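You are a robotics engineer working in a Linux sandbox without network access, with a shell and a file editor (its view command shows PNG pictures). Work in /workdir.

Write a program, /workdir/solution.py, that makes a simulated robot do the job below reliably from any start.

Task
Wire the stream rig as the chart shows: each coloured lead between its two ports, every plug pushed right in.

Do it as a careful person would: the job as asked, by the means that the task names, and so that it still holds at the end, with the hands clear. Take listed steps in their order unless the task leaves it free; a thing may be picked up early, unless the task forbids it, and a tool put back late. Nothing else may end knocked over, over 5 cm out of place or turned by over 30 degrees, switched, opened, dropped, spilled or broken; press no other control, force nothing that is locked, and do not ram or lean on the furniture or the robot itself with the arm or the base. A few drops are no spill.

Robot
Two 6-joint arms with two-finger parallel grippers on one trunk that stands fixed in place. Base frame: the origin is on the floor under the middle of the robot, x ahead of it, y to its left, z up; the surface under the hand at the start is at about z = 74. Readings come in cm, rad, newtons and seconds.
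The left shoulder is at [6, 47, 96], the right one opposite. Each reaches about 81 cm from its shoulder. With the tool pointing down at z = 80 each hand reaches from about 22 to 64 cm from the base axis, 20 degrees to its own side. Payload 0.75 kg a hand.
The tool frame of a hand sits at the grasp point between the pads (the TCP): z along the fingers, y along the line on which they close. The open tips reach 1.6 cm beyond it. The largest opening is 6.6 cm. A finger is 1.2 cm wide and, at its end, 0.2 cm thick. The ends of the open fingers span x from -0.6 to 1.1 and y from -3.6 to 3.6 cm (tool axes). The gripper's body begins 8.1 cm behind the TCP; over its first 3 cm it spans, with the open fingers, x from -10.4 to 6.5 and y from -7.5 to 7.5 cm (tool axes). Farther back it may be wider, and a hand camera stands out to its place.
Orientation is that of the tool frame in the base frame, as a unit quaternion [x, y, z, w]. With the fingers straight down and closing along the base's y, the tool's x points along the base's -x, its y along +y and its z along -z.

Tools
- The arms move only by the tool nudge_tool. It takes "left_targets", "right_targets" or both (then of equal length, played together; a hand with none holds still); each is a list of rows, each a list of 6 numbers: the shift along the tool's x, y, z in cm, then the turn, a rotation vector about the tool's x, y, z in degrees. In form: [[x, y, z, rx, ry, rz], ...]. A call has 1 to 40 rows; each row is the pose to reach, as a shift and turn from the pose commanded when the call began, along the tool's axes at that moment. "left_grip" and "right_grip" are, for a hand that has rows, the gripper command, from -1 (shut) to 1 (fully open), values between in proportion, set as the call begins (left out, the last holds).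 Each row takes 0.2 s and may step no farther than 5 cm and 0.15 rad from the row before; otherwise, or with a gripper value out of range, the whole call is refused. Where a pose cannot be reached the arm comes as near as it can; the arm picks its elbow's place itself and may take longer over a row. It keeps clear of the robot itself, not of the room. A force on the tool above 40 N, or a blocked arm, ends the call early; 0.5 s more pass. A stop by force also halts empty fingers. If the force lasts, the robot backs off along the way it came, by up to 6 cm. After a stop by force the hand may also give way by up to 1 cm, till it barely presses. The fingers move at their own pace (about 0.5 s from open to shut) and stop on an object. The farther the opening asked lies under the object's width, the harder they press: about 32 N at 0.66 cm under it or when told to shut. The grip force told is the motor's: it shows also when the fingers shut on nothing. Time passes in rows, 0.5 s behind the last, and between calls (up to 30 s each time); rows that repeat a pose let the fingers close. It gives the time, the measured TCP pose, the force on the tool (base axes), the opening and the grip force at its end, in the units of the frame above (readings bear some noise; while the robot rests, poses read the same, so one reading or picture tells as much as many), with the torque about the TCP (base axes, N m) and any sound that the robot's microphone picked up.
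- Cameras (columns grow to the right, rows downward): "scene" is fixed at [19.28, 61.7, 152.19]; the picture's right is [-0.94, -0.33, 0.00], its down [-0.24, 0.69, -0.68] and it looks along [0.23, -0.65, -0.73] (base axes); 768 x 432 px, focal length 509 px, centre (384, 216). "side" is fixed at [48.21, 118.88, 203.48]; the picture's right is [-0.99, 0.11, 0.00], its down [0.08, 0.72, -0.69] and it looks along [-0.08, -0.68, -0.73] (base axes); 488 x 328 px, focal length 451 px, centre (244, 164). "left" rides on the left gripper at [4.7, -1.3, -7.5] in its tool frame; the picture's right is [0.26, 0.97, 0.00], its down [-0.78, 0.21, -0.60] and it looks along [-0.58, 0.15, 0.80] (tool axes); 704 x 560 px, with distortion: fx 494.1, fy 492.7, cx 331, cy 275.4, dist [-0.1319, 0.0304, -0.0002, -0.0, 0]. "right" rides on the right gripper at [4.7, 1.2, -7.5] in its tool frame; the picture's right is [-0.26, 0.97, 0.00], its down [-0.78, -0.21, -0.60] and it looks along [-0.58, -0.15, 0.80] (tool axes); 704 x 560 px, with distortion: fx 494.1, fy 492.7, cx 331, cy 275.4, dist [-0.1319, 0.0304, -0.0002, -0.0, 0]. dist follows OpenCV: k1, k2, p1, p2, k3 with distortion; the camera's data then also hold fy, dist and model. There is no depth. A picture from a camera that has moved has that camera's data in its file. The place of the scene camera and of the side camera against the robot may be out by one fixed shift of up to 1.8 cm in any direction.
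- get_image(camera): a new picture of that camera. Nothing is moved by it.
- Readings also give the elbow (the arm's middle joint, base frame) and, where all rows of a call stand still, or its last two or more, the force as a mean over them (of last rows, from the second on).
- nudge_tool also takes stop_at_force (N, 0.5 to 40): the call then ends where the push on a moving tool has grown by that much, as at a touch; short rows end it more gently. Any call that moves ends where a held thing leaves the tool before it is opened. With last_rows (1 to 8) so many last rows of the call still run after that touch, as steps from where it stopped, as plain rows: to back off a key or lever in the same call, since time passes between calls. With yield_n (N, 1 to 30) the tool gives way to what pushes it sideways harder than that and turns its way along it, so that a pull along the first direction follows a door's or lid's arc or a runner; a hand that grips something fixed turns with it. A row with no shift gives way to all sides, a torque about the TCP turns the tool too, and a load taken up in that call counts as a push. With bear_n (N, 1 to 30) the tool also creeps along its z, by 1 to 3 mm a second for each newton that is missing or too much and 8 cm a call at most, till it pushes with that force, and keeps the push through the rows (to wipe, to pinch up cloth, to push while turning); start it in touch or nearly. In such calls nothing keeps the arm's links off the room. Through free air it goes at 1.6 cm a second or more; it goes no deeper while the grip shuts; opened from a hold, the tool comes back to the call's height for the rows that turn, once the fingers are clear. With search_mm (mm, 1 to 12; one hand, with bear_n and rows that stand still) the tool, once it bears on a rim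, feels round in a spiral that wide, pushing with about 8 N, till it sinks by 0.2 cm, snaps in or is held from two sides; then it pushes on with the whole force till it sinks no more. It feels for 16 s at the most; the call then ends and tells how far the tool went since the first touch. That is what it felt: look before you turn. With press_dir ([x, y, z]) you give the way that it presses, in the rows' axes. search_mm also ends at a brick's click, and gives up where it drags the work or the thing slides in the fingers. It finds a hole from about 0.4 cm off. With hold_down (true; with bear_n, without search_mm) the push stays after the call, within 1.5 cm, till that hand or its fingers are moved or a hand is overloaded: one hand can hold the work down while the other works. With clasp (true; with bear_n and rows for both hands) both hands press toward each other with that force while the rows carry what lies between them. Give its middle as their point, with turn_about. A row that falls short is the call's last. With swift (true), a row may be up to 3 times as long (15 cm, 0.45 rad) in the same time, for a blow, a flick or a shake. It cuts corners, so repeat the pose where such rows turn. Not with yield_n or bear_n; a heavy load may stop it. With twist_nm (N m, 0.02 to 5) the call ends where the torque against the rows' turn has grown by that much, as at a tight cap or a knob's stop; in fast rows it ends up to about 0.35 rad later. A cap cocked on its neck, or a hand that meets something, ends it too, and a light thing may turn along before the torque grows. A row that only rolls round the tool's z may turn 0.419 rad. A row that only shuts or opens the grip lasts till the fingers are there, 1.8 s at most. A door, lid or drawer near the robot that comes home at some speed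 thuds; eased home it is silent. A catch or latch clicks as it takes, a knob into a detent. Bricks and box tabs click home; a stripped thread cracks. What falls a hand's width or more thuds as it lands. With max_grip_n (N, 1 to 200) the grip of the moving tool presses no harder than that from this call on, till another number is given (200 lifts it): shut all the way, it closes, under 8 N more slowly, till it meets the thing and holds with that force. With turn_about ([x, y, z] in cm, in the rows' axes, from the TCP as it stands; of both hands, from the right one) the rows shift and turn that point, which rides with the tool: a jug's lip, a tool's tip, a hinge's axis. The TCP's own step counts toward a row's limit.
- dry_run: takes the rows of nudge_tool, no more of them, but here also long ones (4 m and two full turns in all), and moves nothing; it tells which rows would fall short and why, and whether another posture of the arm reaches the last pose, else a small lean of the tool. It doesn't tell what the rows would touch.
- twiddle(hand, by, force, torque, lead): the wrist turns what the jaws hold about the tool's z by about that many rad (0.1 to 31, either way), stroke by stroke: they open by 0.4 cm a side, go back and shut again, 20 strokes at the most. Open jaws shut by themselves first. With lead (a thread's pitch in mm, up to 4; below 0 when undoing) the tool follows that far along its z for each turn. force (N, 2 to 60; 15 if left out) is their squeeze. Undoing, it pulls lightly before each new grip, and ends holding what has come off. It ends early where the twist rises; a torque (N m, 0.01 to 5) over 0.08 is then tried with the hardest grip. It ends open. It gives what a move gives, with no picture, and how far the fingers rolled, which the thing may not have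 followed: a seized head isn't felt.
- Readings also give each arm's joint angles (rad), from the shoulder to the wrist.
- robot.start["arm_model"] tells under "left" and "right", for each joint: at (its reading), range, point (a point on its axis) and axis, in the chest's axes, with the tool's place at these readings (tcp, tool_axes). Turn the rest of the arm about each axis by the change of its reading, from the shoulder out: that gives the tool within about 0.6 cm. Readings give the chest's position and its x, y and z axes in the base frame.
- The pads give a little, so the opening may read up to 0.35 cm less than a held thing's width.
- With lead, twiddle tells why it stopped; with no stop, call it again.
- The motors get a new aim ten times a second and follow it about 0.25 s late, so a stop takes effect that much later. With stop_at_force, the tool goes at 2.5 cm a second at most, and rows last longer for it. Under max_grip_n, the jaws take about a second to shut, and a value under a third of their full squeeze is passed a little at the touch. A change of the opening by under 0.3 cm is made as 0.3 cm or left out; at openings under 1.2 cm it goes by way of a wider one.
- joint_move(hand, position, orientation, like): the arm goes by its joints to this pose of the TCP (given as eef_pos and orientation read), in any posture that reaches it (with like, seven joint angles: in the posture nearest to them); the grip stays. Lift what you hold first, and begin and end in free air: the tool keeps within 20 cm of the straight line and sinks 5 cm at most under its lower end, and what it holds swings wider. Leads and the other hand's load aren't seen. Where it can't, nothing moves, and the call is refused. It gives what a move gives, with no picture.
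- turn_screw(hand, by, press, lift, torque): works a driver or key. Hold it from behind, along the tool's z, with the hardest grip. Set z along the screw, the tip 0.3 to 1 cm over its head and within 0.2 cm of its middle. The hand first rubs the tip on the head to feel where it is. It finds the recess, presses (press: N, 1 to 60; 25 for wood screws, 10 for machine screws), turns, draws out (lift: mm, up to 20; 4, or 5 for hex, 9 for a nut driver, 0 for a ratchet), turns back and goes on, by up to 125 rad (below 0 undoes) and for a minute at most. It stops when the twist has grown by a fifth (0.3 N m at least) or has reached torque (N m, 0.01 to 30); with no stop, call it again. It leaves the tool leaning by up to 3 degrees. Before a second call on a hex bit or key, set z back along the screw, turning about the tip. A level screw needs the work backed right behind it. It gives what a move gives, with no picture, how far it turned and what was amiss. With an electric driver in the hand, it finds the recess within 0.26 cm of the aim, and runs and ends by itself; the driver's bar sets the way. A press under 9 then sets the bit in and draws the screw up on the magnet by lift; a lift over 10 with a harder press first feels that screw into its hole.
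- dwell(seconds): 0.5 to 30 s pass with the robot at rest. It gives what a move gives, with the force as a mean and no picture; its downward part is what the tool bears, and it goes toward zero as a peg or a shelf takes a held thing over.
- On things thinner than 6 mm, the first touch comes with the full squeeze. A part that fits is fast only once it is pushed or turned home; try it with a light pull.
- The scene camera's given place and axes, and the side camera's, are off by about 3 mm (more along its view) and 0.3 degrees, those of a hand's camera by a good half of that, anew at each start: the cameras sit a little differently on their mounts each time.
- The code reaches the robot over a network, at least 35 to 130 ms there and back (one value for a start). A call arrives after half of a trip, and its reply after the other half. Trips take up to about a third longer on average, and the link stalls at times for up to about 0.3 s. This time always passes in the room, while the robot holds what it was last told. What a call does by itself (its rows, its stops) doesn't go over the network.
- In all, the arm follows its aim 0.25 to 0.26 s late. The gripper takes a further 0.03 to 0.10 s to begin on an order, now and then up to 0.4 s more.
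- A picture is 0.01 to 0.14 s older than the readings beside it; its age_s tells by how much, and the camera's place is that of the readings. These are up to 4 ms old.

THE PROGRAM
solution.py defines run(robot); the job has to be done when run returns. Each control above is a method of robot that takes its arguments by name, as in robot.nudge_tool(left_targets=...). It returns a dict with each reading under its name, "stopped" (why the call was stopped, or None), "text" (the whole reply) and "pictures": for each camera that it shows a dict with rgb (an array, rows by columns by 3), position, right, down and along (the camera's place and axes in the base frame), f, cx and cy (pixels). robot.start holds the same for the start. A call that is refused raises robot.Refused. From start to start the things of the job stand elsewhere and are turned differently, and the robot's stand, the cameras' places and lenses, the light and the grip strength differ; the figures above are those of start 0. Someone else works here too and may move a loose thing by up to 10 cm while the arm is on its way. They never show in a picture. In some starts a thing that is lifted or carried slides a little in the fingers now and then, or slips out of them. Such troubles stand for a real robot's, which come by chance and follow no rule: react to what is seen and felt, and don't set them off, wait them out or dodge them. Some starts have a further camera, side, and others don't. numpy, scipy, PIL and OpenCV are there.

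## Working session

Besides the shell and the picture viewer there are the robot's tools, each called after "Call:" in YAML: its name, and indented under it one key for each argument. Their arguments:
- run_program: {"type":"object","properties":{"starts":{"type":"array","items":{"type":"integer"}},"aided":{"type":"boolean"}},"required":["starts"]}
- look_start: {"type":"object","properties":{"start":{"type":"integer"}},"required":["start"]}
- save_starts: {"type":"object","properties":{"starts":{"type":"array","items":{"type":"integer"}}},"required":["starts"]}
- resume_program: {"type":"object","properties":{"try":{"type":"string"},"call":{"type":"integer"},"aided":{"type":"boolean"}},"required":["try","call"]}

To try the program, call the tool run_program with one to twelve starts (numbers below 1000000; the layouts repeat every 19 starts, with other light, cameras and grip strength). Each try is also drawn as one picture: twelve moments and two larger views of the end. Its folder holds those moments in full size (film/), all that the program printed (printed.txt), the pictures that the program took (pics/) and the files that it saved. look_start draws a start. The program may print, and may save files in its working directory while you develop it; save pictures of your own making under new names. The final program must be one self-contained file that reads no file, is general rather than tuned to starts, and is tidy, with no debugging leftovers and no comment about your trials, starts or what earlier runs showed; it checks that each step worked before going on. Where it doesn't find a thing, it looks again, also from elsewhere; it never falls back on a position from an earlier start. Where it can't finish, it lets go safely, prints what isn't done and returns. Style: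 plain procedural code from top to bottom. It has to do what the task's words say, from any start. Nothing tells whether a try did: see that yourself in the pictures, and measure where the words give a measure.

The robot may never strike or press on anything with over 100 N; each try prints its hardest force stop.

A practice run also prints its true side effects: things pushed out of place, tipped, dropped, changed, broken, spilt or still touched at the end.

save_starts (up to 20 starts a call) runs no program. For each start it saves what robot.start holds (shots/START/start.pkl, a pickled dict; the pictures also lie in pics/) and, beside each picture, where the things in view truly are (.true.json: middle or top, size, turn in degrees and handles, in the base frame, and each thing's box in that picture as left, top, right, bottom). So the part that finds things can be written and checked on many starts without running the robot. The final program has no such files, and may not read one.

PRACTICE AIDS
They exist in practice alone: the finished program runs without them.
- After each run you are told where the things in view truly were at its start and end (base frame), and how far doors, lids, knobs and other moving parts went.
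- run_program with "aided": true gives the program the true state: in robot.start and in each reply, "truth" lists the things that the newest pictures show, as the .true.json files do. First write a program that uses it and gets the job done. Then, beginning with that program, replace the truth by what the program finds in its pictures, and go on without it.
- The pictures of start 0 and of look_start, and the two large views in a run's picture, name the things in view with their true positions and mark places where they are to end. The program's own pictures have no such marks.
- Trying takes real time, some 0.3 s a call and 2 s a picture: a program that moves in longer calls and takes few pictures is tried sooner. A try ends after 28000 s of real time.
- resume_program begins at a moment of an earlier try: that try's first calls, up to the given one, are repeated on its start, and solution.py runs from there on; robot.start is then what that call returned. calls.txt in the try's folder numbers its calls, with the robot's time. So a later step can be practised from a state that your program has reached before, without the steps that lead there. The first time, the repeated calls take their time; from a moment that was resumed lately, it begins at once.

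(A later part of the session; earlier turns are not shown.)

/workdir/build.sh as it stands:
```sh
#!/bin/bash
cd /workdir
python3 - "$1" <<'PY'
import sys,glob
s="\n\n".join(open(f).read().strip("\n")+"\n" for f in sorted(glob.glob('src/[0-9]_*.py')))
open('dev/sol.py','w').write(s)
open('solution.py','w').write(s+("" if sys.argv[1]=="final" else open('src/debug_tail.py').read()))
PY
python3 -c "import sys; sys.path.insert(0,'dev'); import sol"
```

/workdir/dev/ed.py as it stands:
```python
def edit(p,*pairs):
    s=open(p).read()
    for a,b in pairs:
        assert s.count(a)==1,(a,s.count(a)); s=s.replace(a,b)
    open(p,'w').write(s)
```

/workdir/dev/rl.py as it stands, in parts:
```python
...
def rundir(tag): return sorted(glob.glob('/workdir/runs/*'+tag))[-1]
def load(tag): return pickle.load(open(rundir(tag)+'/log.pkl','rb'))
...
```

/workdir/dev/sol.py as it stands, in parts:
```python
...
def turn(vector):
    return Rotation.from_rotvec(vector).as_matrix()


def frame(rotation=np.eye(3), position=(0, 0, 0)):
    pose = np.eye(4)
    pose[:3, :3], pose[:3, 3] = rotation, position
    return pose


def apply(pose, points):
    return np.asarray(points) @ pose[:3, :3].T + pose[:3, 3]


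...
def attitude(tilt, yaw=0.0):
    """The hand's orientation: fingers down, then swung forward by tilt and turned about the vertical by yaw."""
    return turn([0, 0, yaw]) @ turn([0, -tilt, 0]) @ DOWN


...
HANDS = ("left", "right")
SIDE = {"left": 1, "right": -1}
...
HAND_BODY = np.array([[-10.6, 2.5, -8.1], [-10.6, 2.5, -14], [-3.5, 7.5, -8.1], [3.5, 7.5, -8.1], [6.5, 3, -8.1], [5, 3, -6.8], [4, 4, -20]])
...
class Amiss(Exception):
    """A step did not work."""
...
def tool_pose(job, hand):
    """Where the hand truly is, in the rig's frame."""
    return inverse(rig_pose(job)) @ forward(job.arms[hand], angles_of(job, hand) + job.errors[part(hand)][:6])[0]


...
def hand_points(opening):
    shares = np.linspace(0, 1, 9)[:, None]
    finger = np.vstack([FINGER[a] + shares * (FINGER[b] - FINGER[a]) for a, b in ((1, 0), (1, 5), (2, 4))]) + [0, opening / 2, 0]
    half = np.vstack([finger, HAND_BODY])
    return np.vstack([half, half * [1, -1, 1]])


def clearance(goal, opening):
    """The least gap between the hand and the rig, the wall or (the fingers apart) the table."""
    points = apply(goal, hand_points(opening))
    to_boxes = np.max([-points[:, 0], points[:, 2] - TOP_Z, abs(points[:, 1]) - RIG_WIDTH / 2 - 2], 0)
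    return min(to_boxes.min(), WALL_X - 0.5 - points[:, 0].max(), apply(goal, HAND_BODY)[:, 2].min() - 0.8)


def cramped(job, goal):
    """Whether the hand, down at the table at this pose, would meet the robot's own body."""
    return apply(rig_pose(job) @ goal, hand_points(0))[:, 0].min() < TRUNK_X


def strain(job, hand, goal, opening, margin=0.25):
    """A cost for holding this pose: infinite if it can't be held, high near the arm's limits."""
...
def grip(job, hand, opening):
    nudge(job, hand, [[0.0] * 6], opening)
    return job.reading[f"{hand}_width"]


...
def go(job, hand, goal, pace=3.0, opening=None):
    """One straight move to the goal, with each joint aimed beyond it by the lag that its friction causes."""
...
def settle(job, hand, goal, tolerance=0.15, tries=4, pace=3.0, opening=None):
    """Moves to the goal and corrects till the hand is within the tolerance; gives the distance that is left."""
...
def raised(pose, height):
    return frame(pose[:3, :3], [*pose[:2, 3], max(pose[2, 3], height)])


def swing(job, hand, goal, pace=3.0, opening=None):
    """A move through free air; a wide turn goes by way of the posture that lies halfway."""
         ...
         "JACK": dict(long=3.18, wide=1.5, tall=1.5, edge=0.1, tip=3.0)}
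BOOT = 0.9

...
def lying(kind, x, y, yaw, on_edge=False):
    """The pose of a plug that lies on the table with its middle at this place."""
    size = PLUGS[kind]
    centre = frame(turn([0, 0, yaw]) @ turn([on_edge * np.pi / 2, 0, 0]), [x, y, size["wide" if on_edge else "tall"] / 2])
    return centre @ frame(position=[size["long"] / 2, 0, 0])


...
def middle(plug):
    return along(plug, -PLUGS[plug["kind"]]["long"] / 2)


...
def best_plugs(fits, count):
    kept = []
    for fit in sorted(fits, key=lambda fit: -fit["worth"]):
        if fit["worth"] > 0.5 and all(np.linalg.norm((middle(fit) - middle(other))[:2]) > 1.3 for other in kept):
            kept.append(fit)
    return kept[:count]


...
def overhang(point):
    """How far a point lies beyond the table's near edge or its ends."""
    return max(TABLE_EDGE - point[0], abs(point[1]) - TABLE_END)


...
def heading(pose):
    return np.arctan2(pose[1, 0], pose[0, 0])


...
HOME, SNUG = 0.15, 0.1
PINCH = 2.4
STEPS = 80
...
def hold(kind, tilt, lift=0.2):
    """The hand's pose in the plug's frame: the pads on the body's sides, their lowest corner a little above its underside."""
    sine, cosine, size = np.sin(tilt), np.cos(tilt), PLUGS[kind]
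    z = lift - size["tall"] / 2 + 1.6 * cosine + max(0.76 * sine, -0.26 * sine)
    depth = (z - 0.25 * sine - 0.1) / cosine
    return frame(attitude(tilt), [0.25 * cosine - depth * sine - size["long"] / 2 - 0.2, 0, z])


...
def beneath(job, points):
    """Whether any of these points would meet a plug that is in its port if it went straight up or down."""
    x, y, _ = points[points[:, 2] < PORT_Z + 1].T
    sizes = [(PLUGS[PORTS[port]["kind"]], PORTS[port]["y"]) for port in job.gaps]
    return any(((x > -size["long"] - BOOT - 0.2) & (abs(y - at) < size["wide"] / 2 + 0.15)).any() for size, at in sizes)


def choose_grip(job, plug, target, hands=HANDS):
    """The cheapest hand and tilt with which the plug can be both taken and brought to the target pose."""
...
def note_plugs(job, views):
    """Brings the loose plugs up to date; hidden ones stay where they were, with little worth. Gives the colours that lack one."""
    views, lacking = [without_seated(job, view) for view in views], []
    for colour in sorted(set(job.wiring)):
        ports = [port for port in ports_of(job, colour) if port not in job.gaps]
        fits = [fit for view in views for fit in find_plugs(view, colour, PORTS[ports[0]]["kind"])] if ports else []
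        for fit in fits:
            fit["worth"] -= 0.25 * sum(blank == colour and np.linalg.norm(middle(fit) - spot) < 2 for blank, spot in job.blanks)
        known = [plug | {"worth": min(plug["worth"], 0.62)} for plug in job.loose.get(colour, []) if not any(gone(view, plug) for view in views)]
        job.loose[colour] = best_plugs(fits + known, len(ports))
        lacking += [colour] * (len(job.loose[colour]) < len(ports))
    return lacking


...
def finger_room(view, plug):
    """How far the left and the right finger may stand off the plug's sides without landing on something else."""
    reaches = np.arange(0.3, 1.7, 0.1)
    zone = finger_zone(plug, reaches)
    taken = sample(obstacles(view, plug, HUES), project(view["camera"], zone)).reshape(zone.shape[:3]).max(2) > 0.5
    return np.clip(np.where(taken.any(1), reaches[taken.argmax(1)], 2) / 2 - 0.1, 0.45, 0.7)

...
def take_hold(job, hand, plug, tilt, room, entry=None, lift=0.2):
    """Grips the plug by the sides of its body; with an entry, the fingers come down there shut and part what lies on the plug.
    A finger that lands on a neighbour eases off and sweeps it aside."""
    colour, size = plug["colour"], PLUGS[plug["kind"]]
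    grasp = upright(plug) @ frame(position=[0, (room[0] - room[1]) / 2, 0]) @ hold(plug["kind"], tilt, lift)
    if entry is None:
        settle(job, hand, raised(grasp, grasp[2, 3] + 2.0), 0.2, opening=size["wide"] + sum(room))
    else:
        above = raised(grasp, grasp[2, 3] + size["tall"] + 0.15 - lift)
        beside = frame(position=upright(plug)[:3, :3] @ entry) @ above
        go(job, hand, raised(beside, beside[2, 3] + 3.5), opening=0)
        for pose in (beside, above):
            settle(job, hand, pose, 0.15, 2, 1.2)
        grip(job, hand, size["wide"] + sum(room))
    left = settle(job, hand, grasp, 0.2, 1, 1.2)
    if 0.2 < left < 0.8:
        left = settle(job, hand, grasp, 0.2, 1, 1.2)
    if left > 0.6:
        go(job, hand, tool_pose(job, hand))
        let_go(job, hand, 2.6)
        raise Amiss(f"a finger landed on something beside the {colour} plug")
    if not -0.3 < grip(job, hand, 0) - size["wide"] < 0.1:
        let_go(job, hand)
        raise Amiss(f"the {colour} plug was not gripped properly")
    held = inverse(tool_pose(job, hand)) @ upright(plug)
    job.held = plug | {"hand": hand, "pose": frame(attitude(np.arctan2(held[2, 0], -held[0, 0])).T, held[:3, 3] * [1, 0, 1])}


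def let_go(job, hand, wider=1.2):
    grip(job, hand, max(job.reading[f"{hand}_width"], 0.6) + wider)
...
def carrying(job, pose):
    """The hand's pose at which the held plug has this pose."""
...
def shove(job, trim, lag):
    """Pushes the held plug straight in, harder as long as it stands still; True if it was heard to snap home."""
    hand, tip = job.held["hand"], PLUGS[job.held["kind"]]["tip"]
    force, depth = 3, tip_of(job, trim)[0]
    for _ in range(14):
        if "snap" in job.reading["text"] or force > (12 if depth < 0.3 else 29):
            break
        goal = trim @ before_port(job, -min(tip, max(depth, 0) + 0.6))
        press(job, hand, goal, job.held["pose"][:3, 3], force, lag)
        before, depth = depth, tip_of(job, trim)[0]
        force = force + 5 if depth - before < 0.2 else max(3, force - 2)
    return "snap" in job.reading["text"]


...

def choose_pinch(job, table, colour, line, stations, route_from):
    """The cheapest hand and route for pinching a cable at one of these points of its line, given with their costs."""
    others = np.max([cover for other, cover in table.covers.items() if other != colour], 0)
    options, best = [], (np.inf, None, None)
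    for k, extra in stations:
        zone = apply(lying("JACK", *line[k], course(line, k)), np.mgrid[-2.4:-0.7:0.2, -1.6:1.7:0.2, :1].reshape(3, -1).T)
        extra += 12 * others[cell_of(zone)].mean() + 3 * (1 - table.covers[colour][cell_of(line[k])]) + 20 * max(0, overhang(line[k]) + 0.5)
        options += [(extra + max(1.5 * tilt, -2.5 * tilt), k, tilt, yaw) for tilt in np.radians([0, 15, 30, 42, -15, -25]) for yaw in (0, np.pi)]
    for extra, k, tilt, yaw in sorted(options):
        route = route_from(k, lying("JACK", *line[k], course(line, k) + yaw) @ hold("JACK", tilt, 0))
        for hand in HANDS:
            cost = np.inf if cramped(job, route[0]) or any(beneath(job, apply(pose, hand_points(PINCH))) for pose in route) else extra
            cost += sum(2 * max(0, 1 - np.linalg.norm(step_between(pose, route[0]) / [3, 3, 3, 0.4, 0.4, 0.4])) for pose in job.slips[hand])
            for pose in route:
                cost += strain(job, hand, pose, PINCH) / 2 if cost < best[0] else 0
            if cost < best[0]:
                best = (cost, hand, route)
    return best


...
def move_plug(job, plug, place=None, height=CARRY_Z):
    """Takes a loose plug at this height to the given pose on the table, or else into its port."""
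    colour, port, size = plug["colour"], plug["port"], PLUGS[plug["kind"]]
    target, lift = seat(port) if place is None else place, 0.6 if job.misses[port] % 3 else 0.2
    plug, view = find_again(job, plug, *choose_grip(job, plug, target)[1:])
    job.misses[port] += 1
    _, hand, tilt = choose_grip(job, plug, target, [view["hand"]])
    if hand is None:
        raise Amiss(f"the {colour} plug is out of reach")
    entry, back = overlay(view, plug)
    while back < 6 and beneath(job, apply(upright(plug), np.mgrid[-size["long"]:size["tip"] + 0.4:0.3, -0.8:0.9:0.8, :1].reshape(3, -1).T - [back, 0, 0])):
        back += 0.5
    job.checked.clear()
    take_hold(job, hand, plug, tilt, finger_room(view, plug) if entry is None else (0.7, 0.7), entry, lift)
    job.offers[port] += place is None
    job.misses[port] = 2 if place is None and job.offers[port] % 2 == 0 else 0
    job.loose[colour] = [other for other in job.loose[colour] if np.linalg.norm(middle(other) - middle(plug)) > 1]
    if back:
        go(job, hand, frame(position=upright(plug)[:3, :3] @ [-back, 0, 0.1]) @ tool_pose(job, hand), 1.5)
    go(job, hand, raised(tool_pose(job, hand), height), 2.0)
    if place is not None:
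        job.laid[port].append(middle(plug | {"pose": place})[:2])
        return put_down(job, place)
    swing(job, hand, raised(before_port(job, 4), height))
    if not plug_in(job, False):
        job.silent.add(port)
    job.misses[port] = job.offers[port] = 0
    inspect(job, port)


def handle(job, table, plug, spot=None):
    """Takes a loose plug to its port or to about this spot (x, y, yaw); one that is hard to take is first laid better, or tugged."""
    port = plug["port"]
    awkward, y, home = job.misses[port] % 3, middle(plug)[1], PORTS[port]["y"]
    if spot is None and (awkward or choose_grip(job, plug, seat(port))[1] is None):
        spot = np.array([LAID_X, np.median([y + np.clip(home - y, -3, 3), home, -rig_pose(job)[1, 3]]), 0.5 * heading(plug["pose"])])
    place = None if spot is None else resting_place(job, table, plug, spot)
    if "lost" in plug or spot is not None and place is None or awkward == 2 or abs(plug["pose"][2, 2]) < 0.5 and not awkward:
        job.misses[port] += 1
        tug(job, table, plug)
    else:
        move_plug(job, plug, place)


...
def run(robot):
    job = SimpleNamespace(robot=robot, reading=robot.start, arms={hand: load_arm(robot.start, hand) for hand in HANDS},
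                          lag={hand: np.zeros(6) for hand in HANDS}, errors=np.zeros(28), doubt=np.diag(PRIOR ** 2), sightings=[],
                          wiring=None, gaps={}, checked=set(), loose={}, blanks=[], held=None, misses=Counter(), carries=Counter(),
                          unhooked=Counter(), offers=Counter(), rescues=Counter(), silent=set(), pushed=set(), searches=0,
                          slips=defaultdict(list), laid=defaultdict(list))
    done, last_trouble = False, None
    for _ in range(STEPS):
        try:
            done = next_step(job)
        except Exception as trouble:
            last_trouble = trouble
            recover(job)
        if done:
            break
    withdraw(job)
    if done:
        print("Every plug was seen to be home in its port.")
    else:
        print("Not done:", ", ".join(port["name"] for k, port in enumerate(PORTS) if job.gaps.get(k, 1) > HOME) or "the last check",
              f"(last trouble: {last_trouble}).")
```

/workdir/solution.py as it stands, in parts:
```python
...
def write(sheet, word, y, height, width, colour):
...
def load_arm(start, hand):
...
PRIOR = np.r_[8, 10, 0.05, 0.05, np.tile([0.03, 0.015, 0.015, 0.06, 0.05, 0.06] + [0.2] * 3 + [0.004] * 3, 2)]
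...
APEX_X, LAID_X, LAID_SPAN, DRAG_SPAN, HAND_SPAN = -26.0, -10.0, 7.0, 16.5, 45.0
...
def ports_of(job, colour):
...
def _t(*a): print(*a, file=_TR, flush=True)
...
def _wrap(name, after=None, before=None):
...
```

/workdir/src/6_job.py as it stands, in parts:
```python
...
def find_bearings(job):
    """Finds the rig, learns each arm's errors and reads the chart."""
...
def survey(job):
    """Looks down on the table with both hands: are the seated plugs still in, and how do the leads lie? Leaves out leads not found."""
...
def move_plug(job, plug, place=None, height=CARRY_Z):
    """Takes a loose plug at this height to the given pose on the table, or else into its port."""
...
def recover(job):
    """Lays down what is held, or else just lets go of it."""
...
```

View /workdir/view/a.png

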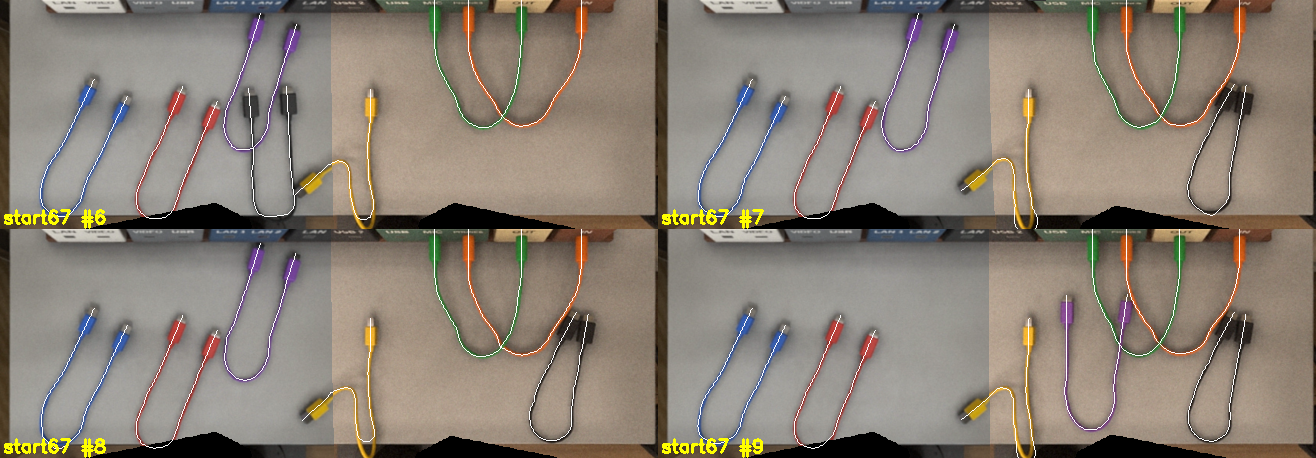

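```bash
cd /workdir && PYTHONPATH=dev python3 - <<'E'
from ed import edit
edit('src/3_plug.py',
('''        if fit["worth"] > 0.5 and all(np.linalg.norm((middle(fit) - middle(other))[:2]) > 1.3 for other in kept):''',
'''        if fit["worth"] > 0.5 and all(1.3 < np.linalg.norm((middle(fit) - middle(other))[:2]) < LEAD_SPAN for other in kept):'''),
('BOOT = 0.9','BOOT, LEAD_SPAN = 0.9, 35.0'))
edit('src/6_job.py',
('PINCH = 2.4','PINCH, PAD_GIVE = 2.4, 0.13'),
('''    return frame(attitude(tilt), [0.25 * cosine - depth * sine - size["long"] / 2 - 0.2, 0, z])''',
'''    back = size["long"] / 2 + np.clip(0.55 - 2 * tilt, 0.2, 0.55)
    return frame(attitude(tilt), [0.25 * cosine - depth * sine - back, 0, z])'''),
('''        for fit in fits:
            fit["worth"] -= 0.25 * sum(blank == colour and np.linalg.norm(middle(fit) - spot) < 2 for blank, spot in job.blanks)
''','''        for fit in fits:
            fit["worth"] -= 0.25 * sum(blank == colour and np.linalg.norm(middle(fit) - spot) < 2 for blank, spot in job.blanks)
            fit["worth"] -= max(0, overhang(middle(fit)) - 0.5)
'''),
('''    A finger that lands on a neighbour eases off and sweeps it aside."""''',
'''    A finger that lands on a neighbour eases off and sweeps it aside. True if the grip's width shows the plug to be on its edge."""'''),
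('''    if not -0.3 < grip(job, hand, 0) - size["wide"] < 0.1:
''','''    width = grip(job, hand, 0) + PAD_GIVE
    on_edge = abs(width - size["tall"]) < abs(width - size["wide"])
    if abs(width - size["tall" if on_edge else "wide"]) > 0.22:
'''),
('''held[:3, 3] * [1, 0, 1])}

''','''held[:3, 3] * [1, 0, 1])}
    return on_edge

'''),
('''        if "snap" in job.reading["text"] or force > (12 if depth < 0.3 else 29):''',
'''        if "snap" in job.reading["text"] or job.reading["stopped"] or force > (12 if depth < 0.3 else 29):'''),
('''def choose_pinch(''','''def tip_over(job):
    """Rolls the held plug past its balance, each time the other way if that can be done, and lets it down on its next face."""
    plug, hand = job.held, job.held["hand"]
    now = plug | {"pose": tool_pose(job, hand) @ plug["pose"]}
    job.rolls[plug["port"]] += 1
    roll = 1.1 * (-1) ** job.rolls[plug["port"]]
    for side, height, x in itertools.product((1, -1), (1.0, 2.0, 3.0), (middle(now)[0], -10, -13)):
        place = lying(plug["kind"], x, middle(now)[1], heading(now["pose"]))
        goal = carrying(job, frame(position=[0, 0, height]) @ place @ frame(turn([side * roll, 0, 0])))
        away = goal @ frame(position=[0, 0, -3])
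        if (not cramped(job, away) and not beneath(job, apply(goal, hand_points(3)))
                and all(np.isfinite(strain(job, hand, pose, 3)) for pose in (raised(goal, 8), goal, away))):
            swing(job, hand, raised(goal, 8))
            settle(job, hand, goal, 0.4, 2, 1.5)
            grip(job, hand, 3)
            job.held = None
            return go(job, hand, away, 1.5)
    raise Amiss(f"the {plug['colour']} plug can't be rolled over where it lies")


def choose_pinch('''),
('''    take_hold(job, hand, plug, tilt, finger_room(view, plug) if entry is None else (0.7, 0.7), entry, lift)
    job.offers[port] += place is None
''','''    on_edge = take_hold(job, hand, plug, tilt, finger_room(view, plug) if entry is None else (0.7, 0.7), entry, lift)
    job.offers[port] += place is None
'''),
('''    if place is not None:
        job.laid''','''    if on_edge:
        return tip_over(job)
    if place is not None:
        job.laid'''),
(''' or awkward == 2 or abs(plug["pose"][2, 2]) < 0.5 and not awkward:''',''' or awkward == 2:'''),
('rescues=Counter(), ','rescues=Counter(), rolls=Counter(), '))
E
./build.sh dbg; cd dev; cat > t_tip.py <<'E'
from t_tab import *
import sol
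for tag in ('036_start67','036_start72'):
    T=pickle.load(open(rundir(tag)+'/tables.pkl','rb'))[-1]
    job=SimpleNamespace(arms=T['arms'],errors=T['errors'],gaps={k:0 for k in range(14)})
    print(tag)
    for y in range(-36,37,6):
        row=[]
        for x,yaw in ((-5,0),(-10,0),(-10,.8),(-10,-.8),(-16,0)):
            plug=dict(kind='LAN',pose=lying('LAN',x,y,yaw)); g=job.gaps; job.gaps={}
            c,hand,tilt=choose_grip(job,plug,plug['pose']); job.gaps=g
            if not hand: row.append('none'); continue
            res=''
            for side in (1,-1):
                for height,xx in itertools.product((1.0,2.0,3.0),(x,-10,-13)):
                    goal=frame(position=[0,0,height])@lying('LAN',xx,y,yaw)@frame(turn([side*1.1,0,0]))@hold('LAN',tilt); away=goal@frame(position=[0,0,-3])
                    if not cramped(job,away) and not beneath(job,apply(goal,hand_points(3))) and all(np.isfinite(strain(job,hand,p,3)) for p in (raised(goal,8),goal,away)):
                        res+=f" {'+' if side>0 else '-'}h{height:.0f}x{-xx}"; break
            row.append(f"{hand[0]}{np.degrees(tilt):.0f}{res}")
        print(y,' | '.join(f'{r:19s}' for r in row))
E
python3 t_tip.py
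```

```text
036_start67
-36 r0 +h1x5 -h3x13     | r0 +h1x10 -h3x13    | r0 -h3x10           | r10                 | r-10 +h1x16        
-30 r10 +h1x10          | r0 +h1x13 -h3x13    | r0 -h3x10           | r15                 | r0 +h1x16 -h3x16   
-24 r10 +h2x10          | r0 +h1x13 -h3x13    | r0 -h3x10           | r15                 | r0 +h1x16 -h3x16   
-18 r15 +h1x10          | r10 +h1x10          | r10                 | r15                 | r0 +h1x16 -h3x16   
-12 r15 +h1x10          | r15 +h1x10          | r10                 | r15                 | r15 +h1x10         
-6 r15                 | r15                 | r15                 | r15                 | r15                
0 r20                 | r15                 | r15                 | l20                 | r15                
6 l20                 | l15                 | r20                 | l15 +h3x10          | l15                
12 l15                 | l15                 | l15                 | l15 +h1x10          | l15                
18 l15                 | l15                 | l15                 | l10 +h1x10          | l15                
24 l15 +h1x10          | l10 +h1x13          | l15                 | l10 +h1x10          | l10 +h1x16         
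30 l10 +h1x10          | l10 +h1x10          | l15                 | l0 +h1x10           | l0 +h1x16 -h3x16   
36 l10 +h1x13          | l0 +h1x13 -h3x10    | l15                 | l0 +h1x10           | l0 +h1x16 -h3x16   
036_start72
-36 r0 +h1x5 -h3x13     | r0 +h1x10 -h3x13    | r0 -h3x10           | r0 +h1x10           | r-10 +h1x16        
-30 r0 +h1x13 -h3x13    | r0 +h1x13 -h3x13    | r0 -h3x10           | r30                 | r-10 +h1x16        
-24 r0 +h1x13 -h3x13    | r0 +h1x13 -h3x13    | r0 -h3x10           | r15                 | r-10 +h1x16        
-18 r10 +h1x10          | r0 +h3x13 -h3x13    | r0 -h3x10           | r15                 | r0 +h1x16 -h3x16   
-12 r15 +h1x10          | r10 +h1x10          | r0 -h3x10           | r15                 | r0 +h1x16 -h3x16   
-6 r15                 | r15                 | r10                 | r15                 | r15                
0 r15                 | r15                 | r15                 | r15                 | r15                
6 r15                 | r15                 | r15                 | l15                 | l15                
12 l15                 | l15                 | r15                 | l15                 | l15                
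18 l15                 | l15                 | l15                 | l10                 | l15                
24 l15 +h2x13          | l15 +h2x13          | l15                 | l10                 | l10 +h2x16         
30 l10 +h1x10          | l10 +h1x10          | l15                 | l0 +h1x10           | l0 +h1x16 -h3x16   
36 l10 +h1x13          | l0 +h1x13 -h3x10    | l15                 | l0 +h1x10           | l0 +h1x16 -h3x16   
```

```bash
cd /workdir && PYTHONPATH=dev python3 - <<'E'
from ed import edit
edit('src/2_arm.py',
('''apply(goal, HAND_BODY)[:, 2].min() - 0.8)''','''points[hand_points(0)[:, 2] < -6.5, 2].min() - 0.8)'''))
E
./build.sh dbg; cd dev; cat > t_tip.py <<'E'
from t_tab import *
import sol
for tag in ('036_start67','036_start72'):
    T=pickle.load(open(rundir(tag)+'/tables.pkl','rb'))[-1]
    job=SimpleNamespace(arms=T['arms'],errors=T['errors'],gaps={k:0 for k in range(14)})
    print(tag)
    for y in range(-36,37,9):
      for hand in HANDS:
       for tilt in (0,15,35):
        if y*SIDE[hand]<-5: continue
        row=[]; x=-11
        for yaw in (-1.3,-.9,-.5,0,.5,.9,1.3):
            res=''
            for side in (1,-1):
                for height in (1.0,1.7,2.4,3.1,3.8):
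                    goal=frame(position=[0,0,height])@lying('LAN',x,y,yaw)@frame(turn([side*1.05,0,0]))@hold('LAN',np.radians(tilt)); away=goal@frame(position=[0,0,-3])
                    if not cramped(job,away) and not beneath(job,apply(goal,hand_points(3))) and all(np.isfinite(strain(job,hand,p,3)) for p in (raised(goal,8),goal,away)):
                        res+=f"{'+' if side>0 else '-'}{height:.1f}"; break
            row.append(res)
        print(f"{y:3d} {hand[0]}{tilt:2d}",'|'.join(f'{r:8s}' for r in row))
E
python3 t_tip.py
```

```text
036_start67
-36 r 0         |        |+2.4    |+2.4-2.4|-2.4    |-2.4    |        
-36 r15         |        |+3.1    |+3.1-3.1|+3.1-3.1|+3.1-3.1|        
-36 r35         |        |        |        |        |        |        
-27 r 0         |        |+2.4    |+2.4-2.4|-2.4    |-2.4    |-2.4    
-27 r15         |        |-3.1    |+3.1-3.1|+3.1-3.1|-3.1    |        
-27 r35         |        |        |        |        |        |        
-18 r 0         |        |        |+2.4    |-2.4    |-2.4    |-2.4    
-18 r15         |        |        |+3.1-3.1|+3.1-3.1|-3.1    |-3.1    
-18 r35         |        |        |        |        |        |        
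 -9 r 0         |        |        |+2.4    |        |-2.4    |-2.4    
 -9 r15         |        |        |+3.1    |-3.1    |-3.1    |-3.1    
 -9 r35         |        |        |        |        |        |        
  0 l 0 +3.8    |        |        |-2.4    |        |        |        
  0 l15 +3.1    |        |-3.1    |        |        |        |        
  0 l35         |        |        |        |        |        |        
  0 r 0         |        |        |+2.4    |        |        |-2.4    
  0 r15         |        |        |        |+3.1    |-3.1    |-3.1    
  0 r35         |        |        |        |        |        |        
  9 l 0 +2.4    |+2.4    |        |-2.4    |        |        |        
  9 l15 +3.1    |+3.1    |-3.1    |        |        |        |        
  9 l35         |        |        |        |        |        |        
 18 l 0 +2.4    |+2.4    |+2.4    |-2.4    |        |        |        
 18 l15 +3.1    |+3.1    |+3.1-3.1|-3.1    |        |        |        
 18 l35         |        |        |        |        |        |        
 27 l 0 +2.4    |+2.4    |+2.4    |+2.4-2.4|-3.8    |        |        
 27 l15 +3.1    |+3.1    |+3.1-3.1|+3.1-3.1|        |        |        
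 27 l35         |        |        |        |        |        |        
 36 l 0 +2.4    |+2.4    |+2.4    |+2.4-2.4|-2.4    |        |        
 36 l15         |+3.1-3.1|+3.1-3.1|+3.1-3.1|+3.1    |        |        
 36 l35         |        |        |        |        |        |        
036_start72
-36 r 0         |        |+2.4    |+2.4-2.4|-2.4    |        |        
-36 r15         |        |+3.1    |+3.1-3.1|+3.1-3.1|+3.1    |        
-36 r35         |        |        |        |        |        |        
-27 r 0         |        |+2.4    |+2.4-2.4|-2.4    |        |        
-27 r15         |        |-3.1    |+3.1-3.1|+3.1-3.1|        |        
-27 r35         |        |        |        |        |        |        
-18 r 0         |        |        |+2.4-2.4|-2.4    |        |        
-18 r15         |        |-3.1    |+3.1-3.1|+3.1-3.1|        |        
-18 r35         |        |        |        |        |        |        
 -9 r 0         |        |        |+2.4    |-2.4    |        |        
 -9 r15         |        |        |+3.1-3.1|-3.1    |        |        
 -9 r35         |        |        |        |        |        |        
  0 l 0         |        |        |-2.4    |        |        |        
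  0 l15         |        |-3.1    |        |        |        |        
  0 l35         |        |        |        |        |        |        
  0 r 0         |        |        |+2.4    |        |        |        
  0 r15         |        |        |        |+3.1-3.1|        |        
  0 r35         |        |        |        |        |        |        
  9 l 0         |        |        |-2.4    |        |        |        
  9 l15         |        |-3.1    |        |        |        |        
  9 l35         |        |        |        |        |        |        
 18 l 0         |        |        |-2.4    |        |        |        
 18 l15         |        |+3.1-3.1|        |        |        |        
 18 l35         |        |        |        |        |        |        
 27 l 0         |        |+2.4    |+3.8-2.4|        |        |        
 27 l15         |        |+3.1-3.1|+3.1-3.1|        |        |        
 27 l35         |        |        |        |        |        |        
 36 l 0         |        |+2.4    |+2.4-2.4|-2.4    |        |        
 36 l15         |-3.1    |+3.1-3.1|+3.1-3.1|+3.1    |        |        
 36 l35         |        |        |        |        |        |        
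```

```bash
cd /workdir && PYTHONPATH=dev python3 - <<'E'
from ed import edit
s=open('src/6_job.py').read()
a=s.index('def tip_over(job):'); b=s.index('def choose_pinch(')
s=s[:a]+'''def tip_over(job):
    """Rolls the held plug past its balance, each time the other way if that can be done, and lets it down on its next face."""
    plug, hand = job.held, job.held["hand"]
    y, own = (tool_pose(job, hand) @ plug["pose"])[1, 3], SIDE[hand]
    job.rolls[plug["port"]] += 1
    roll = 1.05 * (-1) ** job.rolls[plug["port"]]
    for side, aside, height, yaw in itertools.product((1, -1), (0, 6), (2.4, 3.1, 3.8), (0, -0.3, -0.5, -0.9)):
        place = lying(plug["kind"], LAID_X - 1, np.clip(y + own * aside, -38, 38), own * yaw)
        goal = carrying(job, frame(position=[0, 0, height]) @ place @ frame(turn([side * roll, 0, 0])))
        away = goal @ frame(position=[0, 0, -3])
        if (not cramped(job, away) and not beneath(job, apply(goal, hand_points(3)))
                and all(np.isfinite(strain(job, hand, pose, 3)) for pose in (raised(goal, 9), goal, away))):
            swing(job, hand, raised(goal, 9))
            settle(job, hand, goal, 0.4, 2, 1.5)
            grip(job, hand, 3)
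            job.held = None
            return go(job, hand, away, 1.5)
    job.misses[plug["port"]] = 1
    raise Amiss(f"the {plug['colour']} plug can't be rolled over from this grip")


'''+s[b:]
open('src/6_job.py','w').write(s)
E
cat > dev/exp10.py <<'E'

def _main(robot):
    global take_hold
    job = SimpleNamespace(robot=robot, reading=robot.start, arms={hand: load_arm(robot.start, hand) for hand in HANDS},
                          lag={hand: np.zeros(6) for hand in HANDS}, errors=np.zeros(28), doubt=np.diag(PRIOR ** 2), sightings=[],
                          wiring=None, gaps={}, checked=set(), loose={}, blanks=[], held=None, misses=Counter(), carries=Counter(), unhooked=Counter(),
                          offers=Counter(), rescues=Counter(), rolls=Counter(), silent=set(), pushed=set(), searches=0, slips=defaultdict(list), laid=defaultdict(list))
    find_bearings(job); usual = take_hold
    for colour, which, force in [(c, w, f) for c in ("yellow", "blue") for w, f in ((0, 1), (1, 0), (0, 0), (1, 1), (0, 0), (1, 0))]:
        try:
            table = survey(job)
            a = [p for p in table.plugs if p["colour"] == colour][which]
            def hold_it(*args):
                r = usual(*args); _t("   EDGE", colour, which, "forced" * force, r, job.reading[job.held["hand"] + "_width"]); return r or force
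            take_hold = hold_it
            move_plug(job, a, lying(a["kind"], *middle(a)[:2], heading(a["pose"])), 8)
        except Amiss:
            recover(job)
    survey(job)
E
./build.sh dbg && cat dev/exp10.py >> solution.py
```

```text
(no output)
```

Call:
run_program:
  starts: [1,2,8,16]

```text
start 1: the program ran to its end; ended at 306 s after 216 calls; force stops 0; side effects: none; picture: runs/037_start1/film.png
truly, at the start (base frame, cm): blue lead middle [33.4, 28.0, 74.3]; blue plug middle [44.0, 26.2, 74.7], turned -114.0 degrees; blue plug middle [41.9, 21.4, 74.7], turned -114.0 degrees; red lead middle [34.5, 16.2, 74.3]; red plug middle [44.5, 13.5, 74.5], turned -120.0 degrees; red plug middle [41.9, 9.0, 74.5], turned -120.0 degrees; black lead middle [30.7, 0.1, 74.3]; black plug middle [40.4, 3.3, 74.6], turned -86.0 degrees; black plug middle [40.8, -1.9, 74.6], turned -86.0 degrees; purple lead middle [29.0, -11.3, 74.3]; purple plug middle [38.5, -7.1, 74.5], turned -81.0 degrees; purple plug middle [39.4, -12.3, 74.5], turned -81.0 degrees; yellow lead middle [30.2, -23.5, 74.3]; yellow plug middle [38.7, -17.5, 74.7], turned -67.0 degrees; yellow plug middle [40.1, -21.1, 74.7], turned -63.0 degrees; orange lead middle [28.7, -33.0, 74.7]
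truly, at the end (base frame, cm): blue lead middle [28.2, 21.5, 74.4]; blue plug middle [38.4, 25.4, 74.7], turned -83.0 degrees; blue plug middle [38.7, 19.6, 74.7], turned -85.0 degrees; red lead middle [34.5, 16.2, 74.3]; red plug middle [44.5, 13.5, 74.5], turned -120.0 degrees; red plug middle [41.9, 9.0, 74.5], turned -120.0 degrees; black lead middle [30.7, 0.1, 74.3]; black plug middle [40.4, 3.3, 74.6], turned -86.0 degrees; black plug middle [40.8, -1.9, 74.6], turned -86.0 degrees; purple lead middle [29.0, -11.3, 74.3]; purple plug middle [38.5, -7.1, 74.5], turned -81.0 degrees; purple plug middle [39.4, -12.3, 74.5], turned -81.0 degrees; yellow lead middle [28.4, -20.7, 74.3]; yellow plug middle [38.2, -17.3, 74.7], turned -85.0 degrees; yellow plug middle [38.7, -22.0, 74.7], turned -85.0 degrees; orange lead middle [28.7, -33.0, 74.7]
real 341s cpu 51s pics 48 rss 277

start 2: the program ran to its end; ended at 304 s after 212 calls; force stops 0; side effects: none; picture: runs/037_start2/film.png
truly, at the start (base frame, cm): blue lead middle [34.5, 26.9, 74.3]; blue plug middle [45.0, 28.6, 74.7], turned -95.0 degrees; blue plug middle [44.6, 23.4, 74.7], turned -95.0 degrees; red lead middle [39.9, 16.7, 74.3]; red plug middle [50.3, 16.5, 74.5], turned -106.0 degrees; red plug middle [48.9, 11.5, 74.5], turned -106.0 degrees; black lead middle [39.3, 3.1, 74.3]; black plug middle [49.5, 3.5, 74.6], turned -103.0 degrees; black plug middle [48.4, -1.6, 74.6], turned -103.0 degrees; purple lead middle [33.9, -11.0, 74.3]; purple plug middle [44.1, -8.0, 74.5], turned -84.0 degrees; purple plug middle [43.9, -13.6, 74.8], turned -90.0 degrees; yellow lead middle [40.5, -16.6, 74.4]; yellow plug middle [50.7, -18.8, 74.7], turned -117.0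 degrees; yellow plug middle [48.4, -23.5, 74.7], turned -117.0 degrees; orange lead middle [35.6, -32.0, 74.3]
truly, at the end (base frame, cm): blue lead middle [33.5, 25.2, 74.3]; blue plug middle [44.1, 27.4, 74.7], turned -92.0 degrees; blue plug middle [43.5, 22.5, 74.7], turned -90.0 degrees; red lead middle [39.9, 16.7, 74.3]; red plug middle [50.3, 16.5, 74.5], turned -106.0 degrees; red plug middle [48.9, 11.5, 74.5], turned -106.0 degrees; black lead middle [39.3, 3.1, 74.3]; black plug middle [49.5, 3.5, 74.6], turned -103.0 degrees; black plug middle [48.4, -1.6, 74.6], turned -103.0 degrees; purple lead middle [33.8, -11.0, 74.4]; purple plug middle [43.8, -8.0, 74.5], turned -87.0 degrees; purple plug middle [43.9, -13.2, 74.6], turned -89.0 degrees; yellow lead middle [37.1, -17.9, 74.4]; yellow plug middle [47.2, -21.9, 74.7], turned -113.0 degrees; yellow plug middle [43.1, -25.7, 74.7], turned -124.0 degrees; orange lead middle [35.6, -32.0, 74.3]
real 339s cpu 52s pics 48 rss 272

start 8: the program ran to its end; ended at 319 s after 221 calls; force stops 0; side effects: none; picture: runs/037_start8/film.png
truly, at the start (base frame, cm): blue lead middle [35.4, 29.9, 74.3]; blue plug middle [46.1, 29.6, 74.7], turned -106.0 degrees; blue plug middle [44.7, 24.6, 74.7], turned -106.0 degrees; red lead middle [34.2, 11.9, 74.3]; red plug middle [43.3, 16.7, 74.5], turned -75.0 degrees; red plug middle [44.6, 11.7, 74.5], turned -75.0 degrees; black lead middle [26.0, 2.8, 74.4]; black plug middle [34.9, 8.2, 74.6], turned -72.0 degrees; black plug middle [35.9, 3.5, 74.7], turned -70.0 degrees; purple lead middle [36.0, 3.6, 74.3]; purple plug middle [46.0, 6.7, 74.5], turned -87.0 degrees; purple plug middle [46.2, 1.5, 74.5], turned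 -87.0 degrees; yellow lead middle [33.9, -16.7, 74.3]; yellow plug middle [42.2, -10.3, 74.7], turned -66.0 degrees; yellow plug middle [44.3, -15.1, 74.7], turned -66.0 degrees; orange lead middle [31.6, -24.3, 74.3]
truly, at the end (base frame, cm): blue lead middle [27.9, 25.7, 74.3]; blue plug middle [38.4, 28.8, 74.7], turned -86.0 degrees; blue plug middle [38.1, 23.5, 74.7], turned -88.0 degrees; red lead middle [34.2, 11.9, 74.3]; red plug middle [43.3, 16.7, 74.5], turned -75.0 degrees; red plug middle [44.6, 11.7, 74.5], turned -75.0 degrees; black lead middle [26.0, 2.8, 74.4]; black plug middle [34.9, 8.2, 74.6], turned -72.0 degrees; black plug middle [35.9, 3.5, 74.7], turned -70.0 degrees; purple lead middle [36.0, 3.6, 74.3]; purple plug middle [46.0, 6.7, 74.5], turned -87.0 degrees; purple plug middle [46.2, 1.5, 74.5], turned -87.0 degrees; yellow lead middle [28.5, -17.6, 74.3]; yellow plug middle [37.6, -12.4, 74.7], turned -74.0 degrees; yellow plug middle [38.9, -16.7, 74.7], turned -73.0 degrees; orange lead middle [31.6, -24.3, 74.3]
real 347s cpu 52s pics 48 rss 275

start 16: the program ran to its end; ended at 319 s after 220 calls; force stops 0; side effects: none; picture: runs/037_start16/film.png
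truly, at the start (base frame, cm): blue lead middle [39.7, 34.0, 74.3]; blue plug middle [50.4, 33.6, 74.7], turned -106.0 degrees; blue plug middle [48.9, 28.6, 74.7], turned -106.0 degrees; red lead middle [32.8, 17.7, 74.3]; red plug middle [41.6, 23.0, 74.5], turned -72.0 degrees; red plug middle [43.2, 18.2, 74.5], turned -77.0 degrees; black lead middle [41.4, 12.9, 74.3]; black plug middle [51.4, 14.6, 74.6], turned -95.0 degrees; black plug middle [51.0, 9.5, 74.6], turned -95.0 degrees; purple lead middle [35.0, 0.3, 74.3]; purple plug middle [45.1, 3.0, 74.5], turned -89.0 degrees; purple plug middle [45.2, -2.2, 74.5], turned -89.0 degrees; yellow lead middle [38.7, -9.2, 74.3]; yellow plug middle [49.0, -7.5, 74.7], turned -95.0 degrees; yellow plug middle [48.6, -12.7, 74.7], turned -95.0 degrees; orange lead middle [38.7, -16.1, 74.3]
truly, at the end (base frame, cm): blue lead middle [33.1, 29.4, 74.3]; blue plug middle [43.3, 33.3, 74.7], turned -81.0 degrees; blue plug middle [43.5, 27.8, 74.7], turned -85.0 degrees; red lead middle [32.8, 17.7, 74.3]; red plug middle [41.6, 23.0, 74.5], turned -72.0 degrees; red plug middle [43.2, 18.2, 74.5], turned -77.0 degrees; black lead middle [41.4, 12.9, 74.3]; black plug middle [51.4, 14.6, 74.6], turned -95.0 degrees; black plug middle [51.0, 9.5, 74.6], turned -95.0 degrees; purple lead middle [35.0, 0.3, 74.3]; purple plug middle [45.1, 3.0, 74.5], turned -89.0 degrees; purple plug middle [45.2, -2.2, 74.5], turned -89.0 degrees; yellow lead middle [35.0, -16.0, 74.6]; yellow plug middle [42.9, -8.8, 74.7], turned -60.0 degrees; yellow plug middle [45.1, -13.6, 74.7], turned -61.0 degrees; orange lead middle [38.6, -16.4, 74.3]
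real 354s cpu 53s pics 48 rss 274
```

```bash
cd /workdir/dev && for s in 1 2 8 16; do echo "== $s"; grep "EDGE\|AMISS" ../runs/037_start$s/trace.txt | sed 's/   EDGE //' | tr '\n' ';'; echo; done; grep -A12 "EDGE" ../runs/037_start1/trace.txt | head -12 | cut -c1-160
```

```text
== 1
yellow 0 forced False 1.41;yellow 1  False 1.38;yellow 0  False 1.38;yellow 1 forced False 1.38;yellow 0  False 1.41;yellow 1  False 1.38;blue 0 forced False 1.38;blue 1  False 1.41;blue 0  False 1.38;blue 1 forced False 1.38;blue 0  False 1.38;blue 1  False 1.41;
== 2
yellow 0 forced False 1.39;!! AMISS a finger landed on something beside the yellow plug;yellow 0  False 1.39;yellow 1 forced False 1.39;yellow 0  False 1.39;yellow 1  False 1.39;blue 0 forced False 1.39;blue 1  False 1.39;blue 0  False 1.39;blue 1 forced False 1.39;blue 0  False 1.39;blue 1  False 1.39;
== 8
yellow 0 forced False 1.41;yellow 1  False 1.41;yellow 0  False 1.41;yellow 1 forced False 1.41;yellow 0  False 1.41;yellow 1  False 1.37;blue 0 forced False 1.37;blue 1  False 1.41;blue 0  False 1.41;blue 1 forced False 1.41;blue 0  False 1.37;blue 1  False 1.41;
== 16
yellow 0 forced False 1.4;yellow 1  False 1.4;yellow 0  False 1.4;yellow 1 forced False 1.4;yellow 0  False 1.4;yellow 1  False 1.4;blue 0 forced False 1.4;blue 1  False 1.4;blue 0  False 1.4;blue 1 forced False 1.4;blue 0  False 1.4;blue 1  False 1.4;
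   EDGE yellow 0 forced False 1.41
      48.3 r move_plug/go [-10.23  -9.85   7.98] [22.  0. 10.] F [-0.  0. -5.] w 1.41   | tip [ -7.85 -18.87   2.71] [22.4 -0.2  0.1]
      50.9 r tip_over/swing/go [-11.04  -8.     9.02] [ -0. -60.  10.] F [-6. -9.  2.] w 1.38   | tip [ -8.47 -19.06   4.36] [ -0.   -0.2 -59.8]
      52.2 r tip_over/settle/go [-11.09  -8.3    4.49] [  0. -60.  10.] F [-5. -7.  3.] w 1.38   | tip [ -8.52 -19.36  -0.17] [  0.3   0.  -60.3]
      53.6 r move_plug/tip_over/grip [-11.09  -8.29   4.47] [  0. -60.  10.] F [-1. -1. -0.] w 3.0   | tip [ -8.52 -19.35  -0.19] [  0.3   0.  -60.3]
      54.9 r move_plug/tip_over/go [-11.64  -5.6    5.81] [ -0. -60.  10.] F [ -6. -11.   3.] w 3.0  
      55.9 r park/travel/go [-11.69  -5.64   9.22] [  0. -61.  10.] F [ 6. 10. -5.] w 3.0  
      60.1 r travel/swing/go [-13.52 -20.18  42.59] [-78.   9. -36.] F [6. 0. 4.] w 6.6  
   pic 13 l survey/look marks 58 True [-0.05 -0.05 -0.01]
   pic 14 r survey/look marks 51 True [-0.04  0.06 -0.  ]
   loose K(-8.0,6.1,3;0.97) K(-8.3,11.3,3;0.91) B(-4.9,34.3,-23;0.98) B(-7.0,29.5,-23;0.98) G(-5.0,-32.8,-9;0.98) G(-5.8,-37.9,-8;0.98) O(-11.0,-22.5,24;0.98) O
   plan #1 | un
```

```bash
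cd /workdir && grep -n " 62[0-9]\.\| 129[0-9]\.\| 130[01]\." runs/036_start67/calls.txt | cut -c1-110; head -3 runs/036_start67/calls.txt | cut -c1-150; cd dev; M=30 python3 sq.py 029 | grep -A14 start26; RES=.14 python3 tb.py 036_start67:18,30,48,49
```

```text
431:431 620.1 s nudge_tool
432:432 621.6 s nudge_tool
433:433 622.6 s nudge_tool
434:434 623.4 s nudge_tool
435:435 624.3 s nudge_tool
436:436 627.9 s nudge_tool
437:437 627.9 s get_image
438:438 628.3 s get_image
942:942 1291.6 s nudge_tool
943:943 1293.2 s nudge_tool
944:944 1294.1 s nudge_tool
945:945 1295.3 s nudge_tool
946:946 1296.2 s nudge_tool
947:947 1300.7 s nudge_tool
948:948 1300.7 s get_image
949:949 1301.1 s get_image
1 0.1 s get_image
2 1.4 s get_image
3 6.2 s nudge_tool
## 029_start26 layout 7 steps 81 carries 16 Not done: CONSOLE LAN, CONSOLE VIDEO, CAPTURE VIDEO, CAPTURE
   75s yellow -20,-3>0 #1 r lack[yellow] g0 g0
   146s green -22,-30>-14 #2 lostYr r lack[yellow] g0 g0
   216s Or(-12.1,-24.3,-6;0.97) #3 lostYl r10 + lack[yellow] g0 g0
   292s Ol(-10.4,-21.5,52;0.62) #4 lostYr r10 + lack[yellow] g0 g0
   374s black -26,12>-34 #5 lostYr r lack[yellow] g0 g0
   444s Gr(-11.2,-17.3,0;0.97) #6 K<O,lostYl r10 + lack[yellow] g0 g0
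   522s Gl(-10.2,-12.3,55;0.62) #7 K<O,O<G,lostYl r15 + lack[yellow] g0 g0
   603s Yl(-15.7,0.1,0;0.62) #8 K<O,lostYr l20 - [99:sits badly in the fingers] putNone
   794s Yl(-9.0,9.9,-0;0.62) #12 K<O [118:gone] lack[yellow] g0 g0
   829s Yr(-16.0,9.4,-1;0.62) #13 K<O,lostYl l40 - - - - - - - - [145:did not go into MINI PC LAN] putNone
   1018s Yl(-9.0,4.0,-1;0.62) #14 K<O [148:gone] lack[yellow] g0 g0
   1069s Yr(-15.3,3.6,-2;0.62) #15 K<O,lostYl l40 - - - - - - - - [175:did not go into MINI PC LAN] putNone
   1283s Yl(-9.0,4.3,-1;0.62) #16 K<O [178:gone] lack[yellow] g0 g0
   1328s Yr(-16.2,4.0,-3;0.62) #17 K<O,lostYl l40 - - - - - - - - [205:did not go into MINI PC LAN] putNone
```

View /workdir/view/a.png

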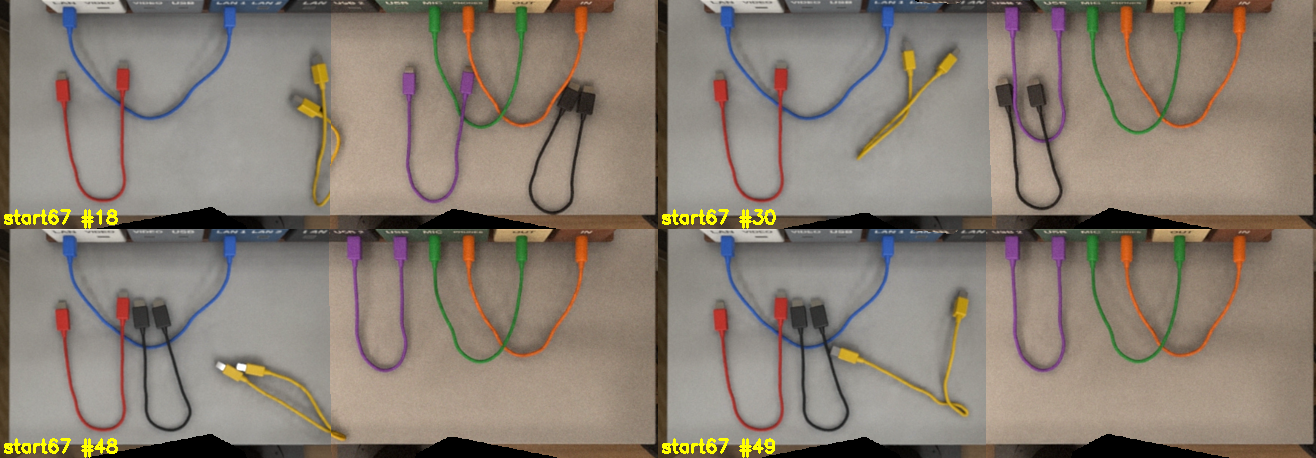

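```bash
cd /workdir && cat > dev/exp11.py <<'E'

_next, _count = next_step, []
def next_step(job):
    _count.append(1)
    if len(_count) > 14 or job.wiring and all(p in job.gaps for p in ports_of(job, "yellow")): return True
    return _next(job)
_wrap("take_hold", lambda r, job, *a: _t("   EDGE", r, job.reading[job.held["hand"] + "_width"]))
_plan = plan
def plan(job, table):
    ps = [p for p in table.plugs if p["colour"] == "yellow" and p["port"] not in job.gaps]
    return [(min(ps, key=lambda p: job.misses[p["port"]] + job.offers[p["port"]] - 0.01 * middle(p)[0]), None)]
E
./build.sh dbg && cat dev/exp11.py >> solution.py
```

```text
(no output)
```

Call:
resume_program:
  try: "036_start67"
  call: 436

```text
start 67: the program ran to its end; ended at 1012 s after 244 calls; force stops 1, the hardest at 40 N; side effects: none; picture: runs/038_start67/film.png
truly, at the start (base frame, cm): blue lead middle [32.1, 33.0, 74.3]; blue plug middle [42.6, 30.6, 74.7], turned -117.0 degrees; blue plug middle [40.2, 26.0, 74.7], turned -117.0 degrees; red lead middle [31.1, 19.9, 74.3]; red plug middle [41.4, 18.3, 74.5], turned -113.0 degrees; red plug middle [39.3, 13.6, 74.5], turned -113.0 degrees; black lead middle [31.2, 4.7, 74.4]; black plug middle [40.9, 8.0, 74.7], turned -86.0 degrees; black plug middle [41.2, 2.8, 74.6], turned -86.0 degrees; purple lead middle [41.2, 7.8, 74.3]; purple plug middle [51.5, 7.3, 74.5], turned -107.0 degrees; purple plug middle [50.0, 2.3, 74.5], turned -107.0 degrees; yellow lead middle [40.3, -11.4, 74.3]; yellow plug middle [48.2, -4.7, 74.7], turned -64.0 degrees; yellow plug middle [50.5, -9.3, 74.7], turned -64.0 degrees; orange lead middle [36.5, -26.5, 74.3]
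truly, at the end (base frame, cm): blue lead middle [43.8, 21.9, 76.3]; blue plug middle [52.6, 32.2, 78.0], turned -89.0 degrees; blue plug middle [52.6, 11.4, 78.0], turned -90.0 degrees; red lead middle [33.3, 28.3, 74.3]; red plug middle [42.4, 33.6, 74.5], turned -73.0 degrees; red plug middle [42.5, 30.8, 74.5], turned -58.0 degrees; black lead middle [32.2, -34.9, 74.3]; black plug middle [41.9, -36.4, 74.6], turned -116.0 degrees; black plug middle [41.3, -38.9, 74.6], turned -100.0 degrees; purple lead middle [34.1, -17.7, 74.4]; purple plug middle [44.0, -14.3, 74.5], turned -91.0 degrees; purple plug middle [44.1, -22.4, 74.7], turned -98.0 degrees; yellow lead middle [28.2, 25.4, 75.7]; yellow plug middle [35.1, 25.8, 75.1], turned 117.0 degrees; yellow plug middle [37.3, 19.7, 74.9], turned 158.0 degrees; orange lead middle [43.3, -29.9, 76.3]
Every plug was seen to be home in its port.
real 390s cpu 68s pics 46 rss 289
```

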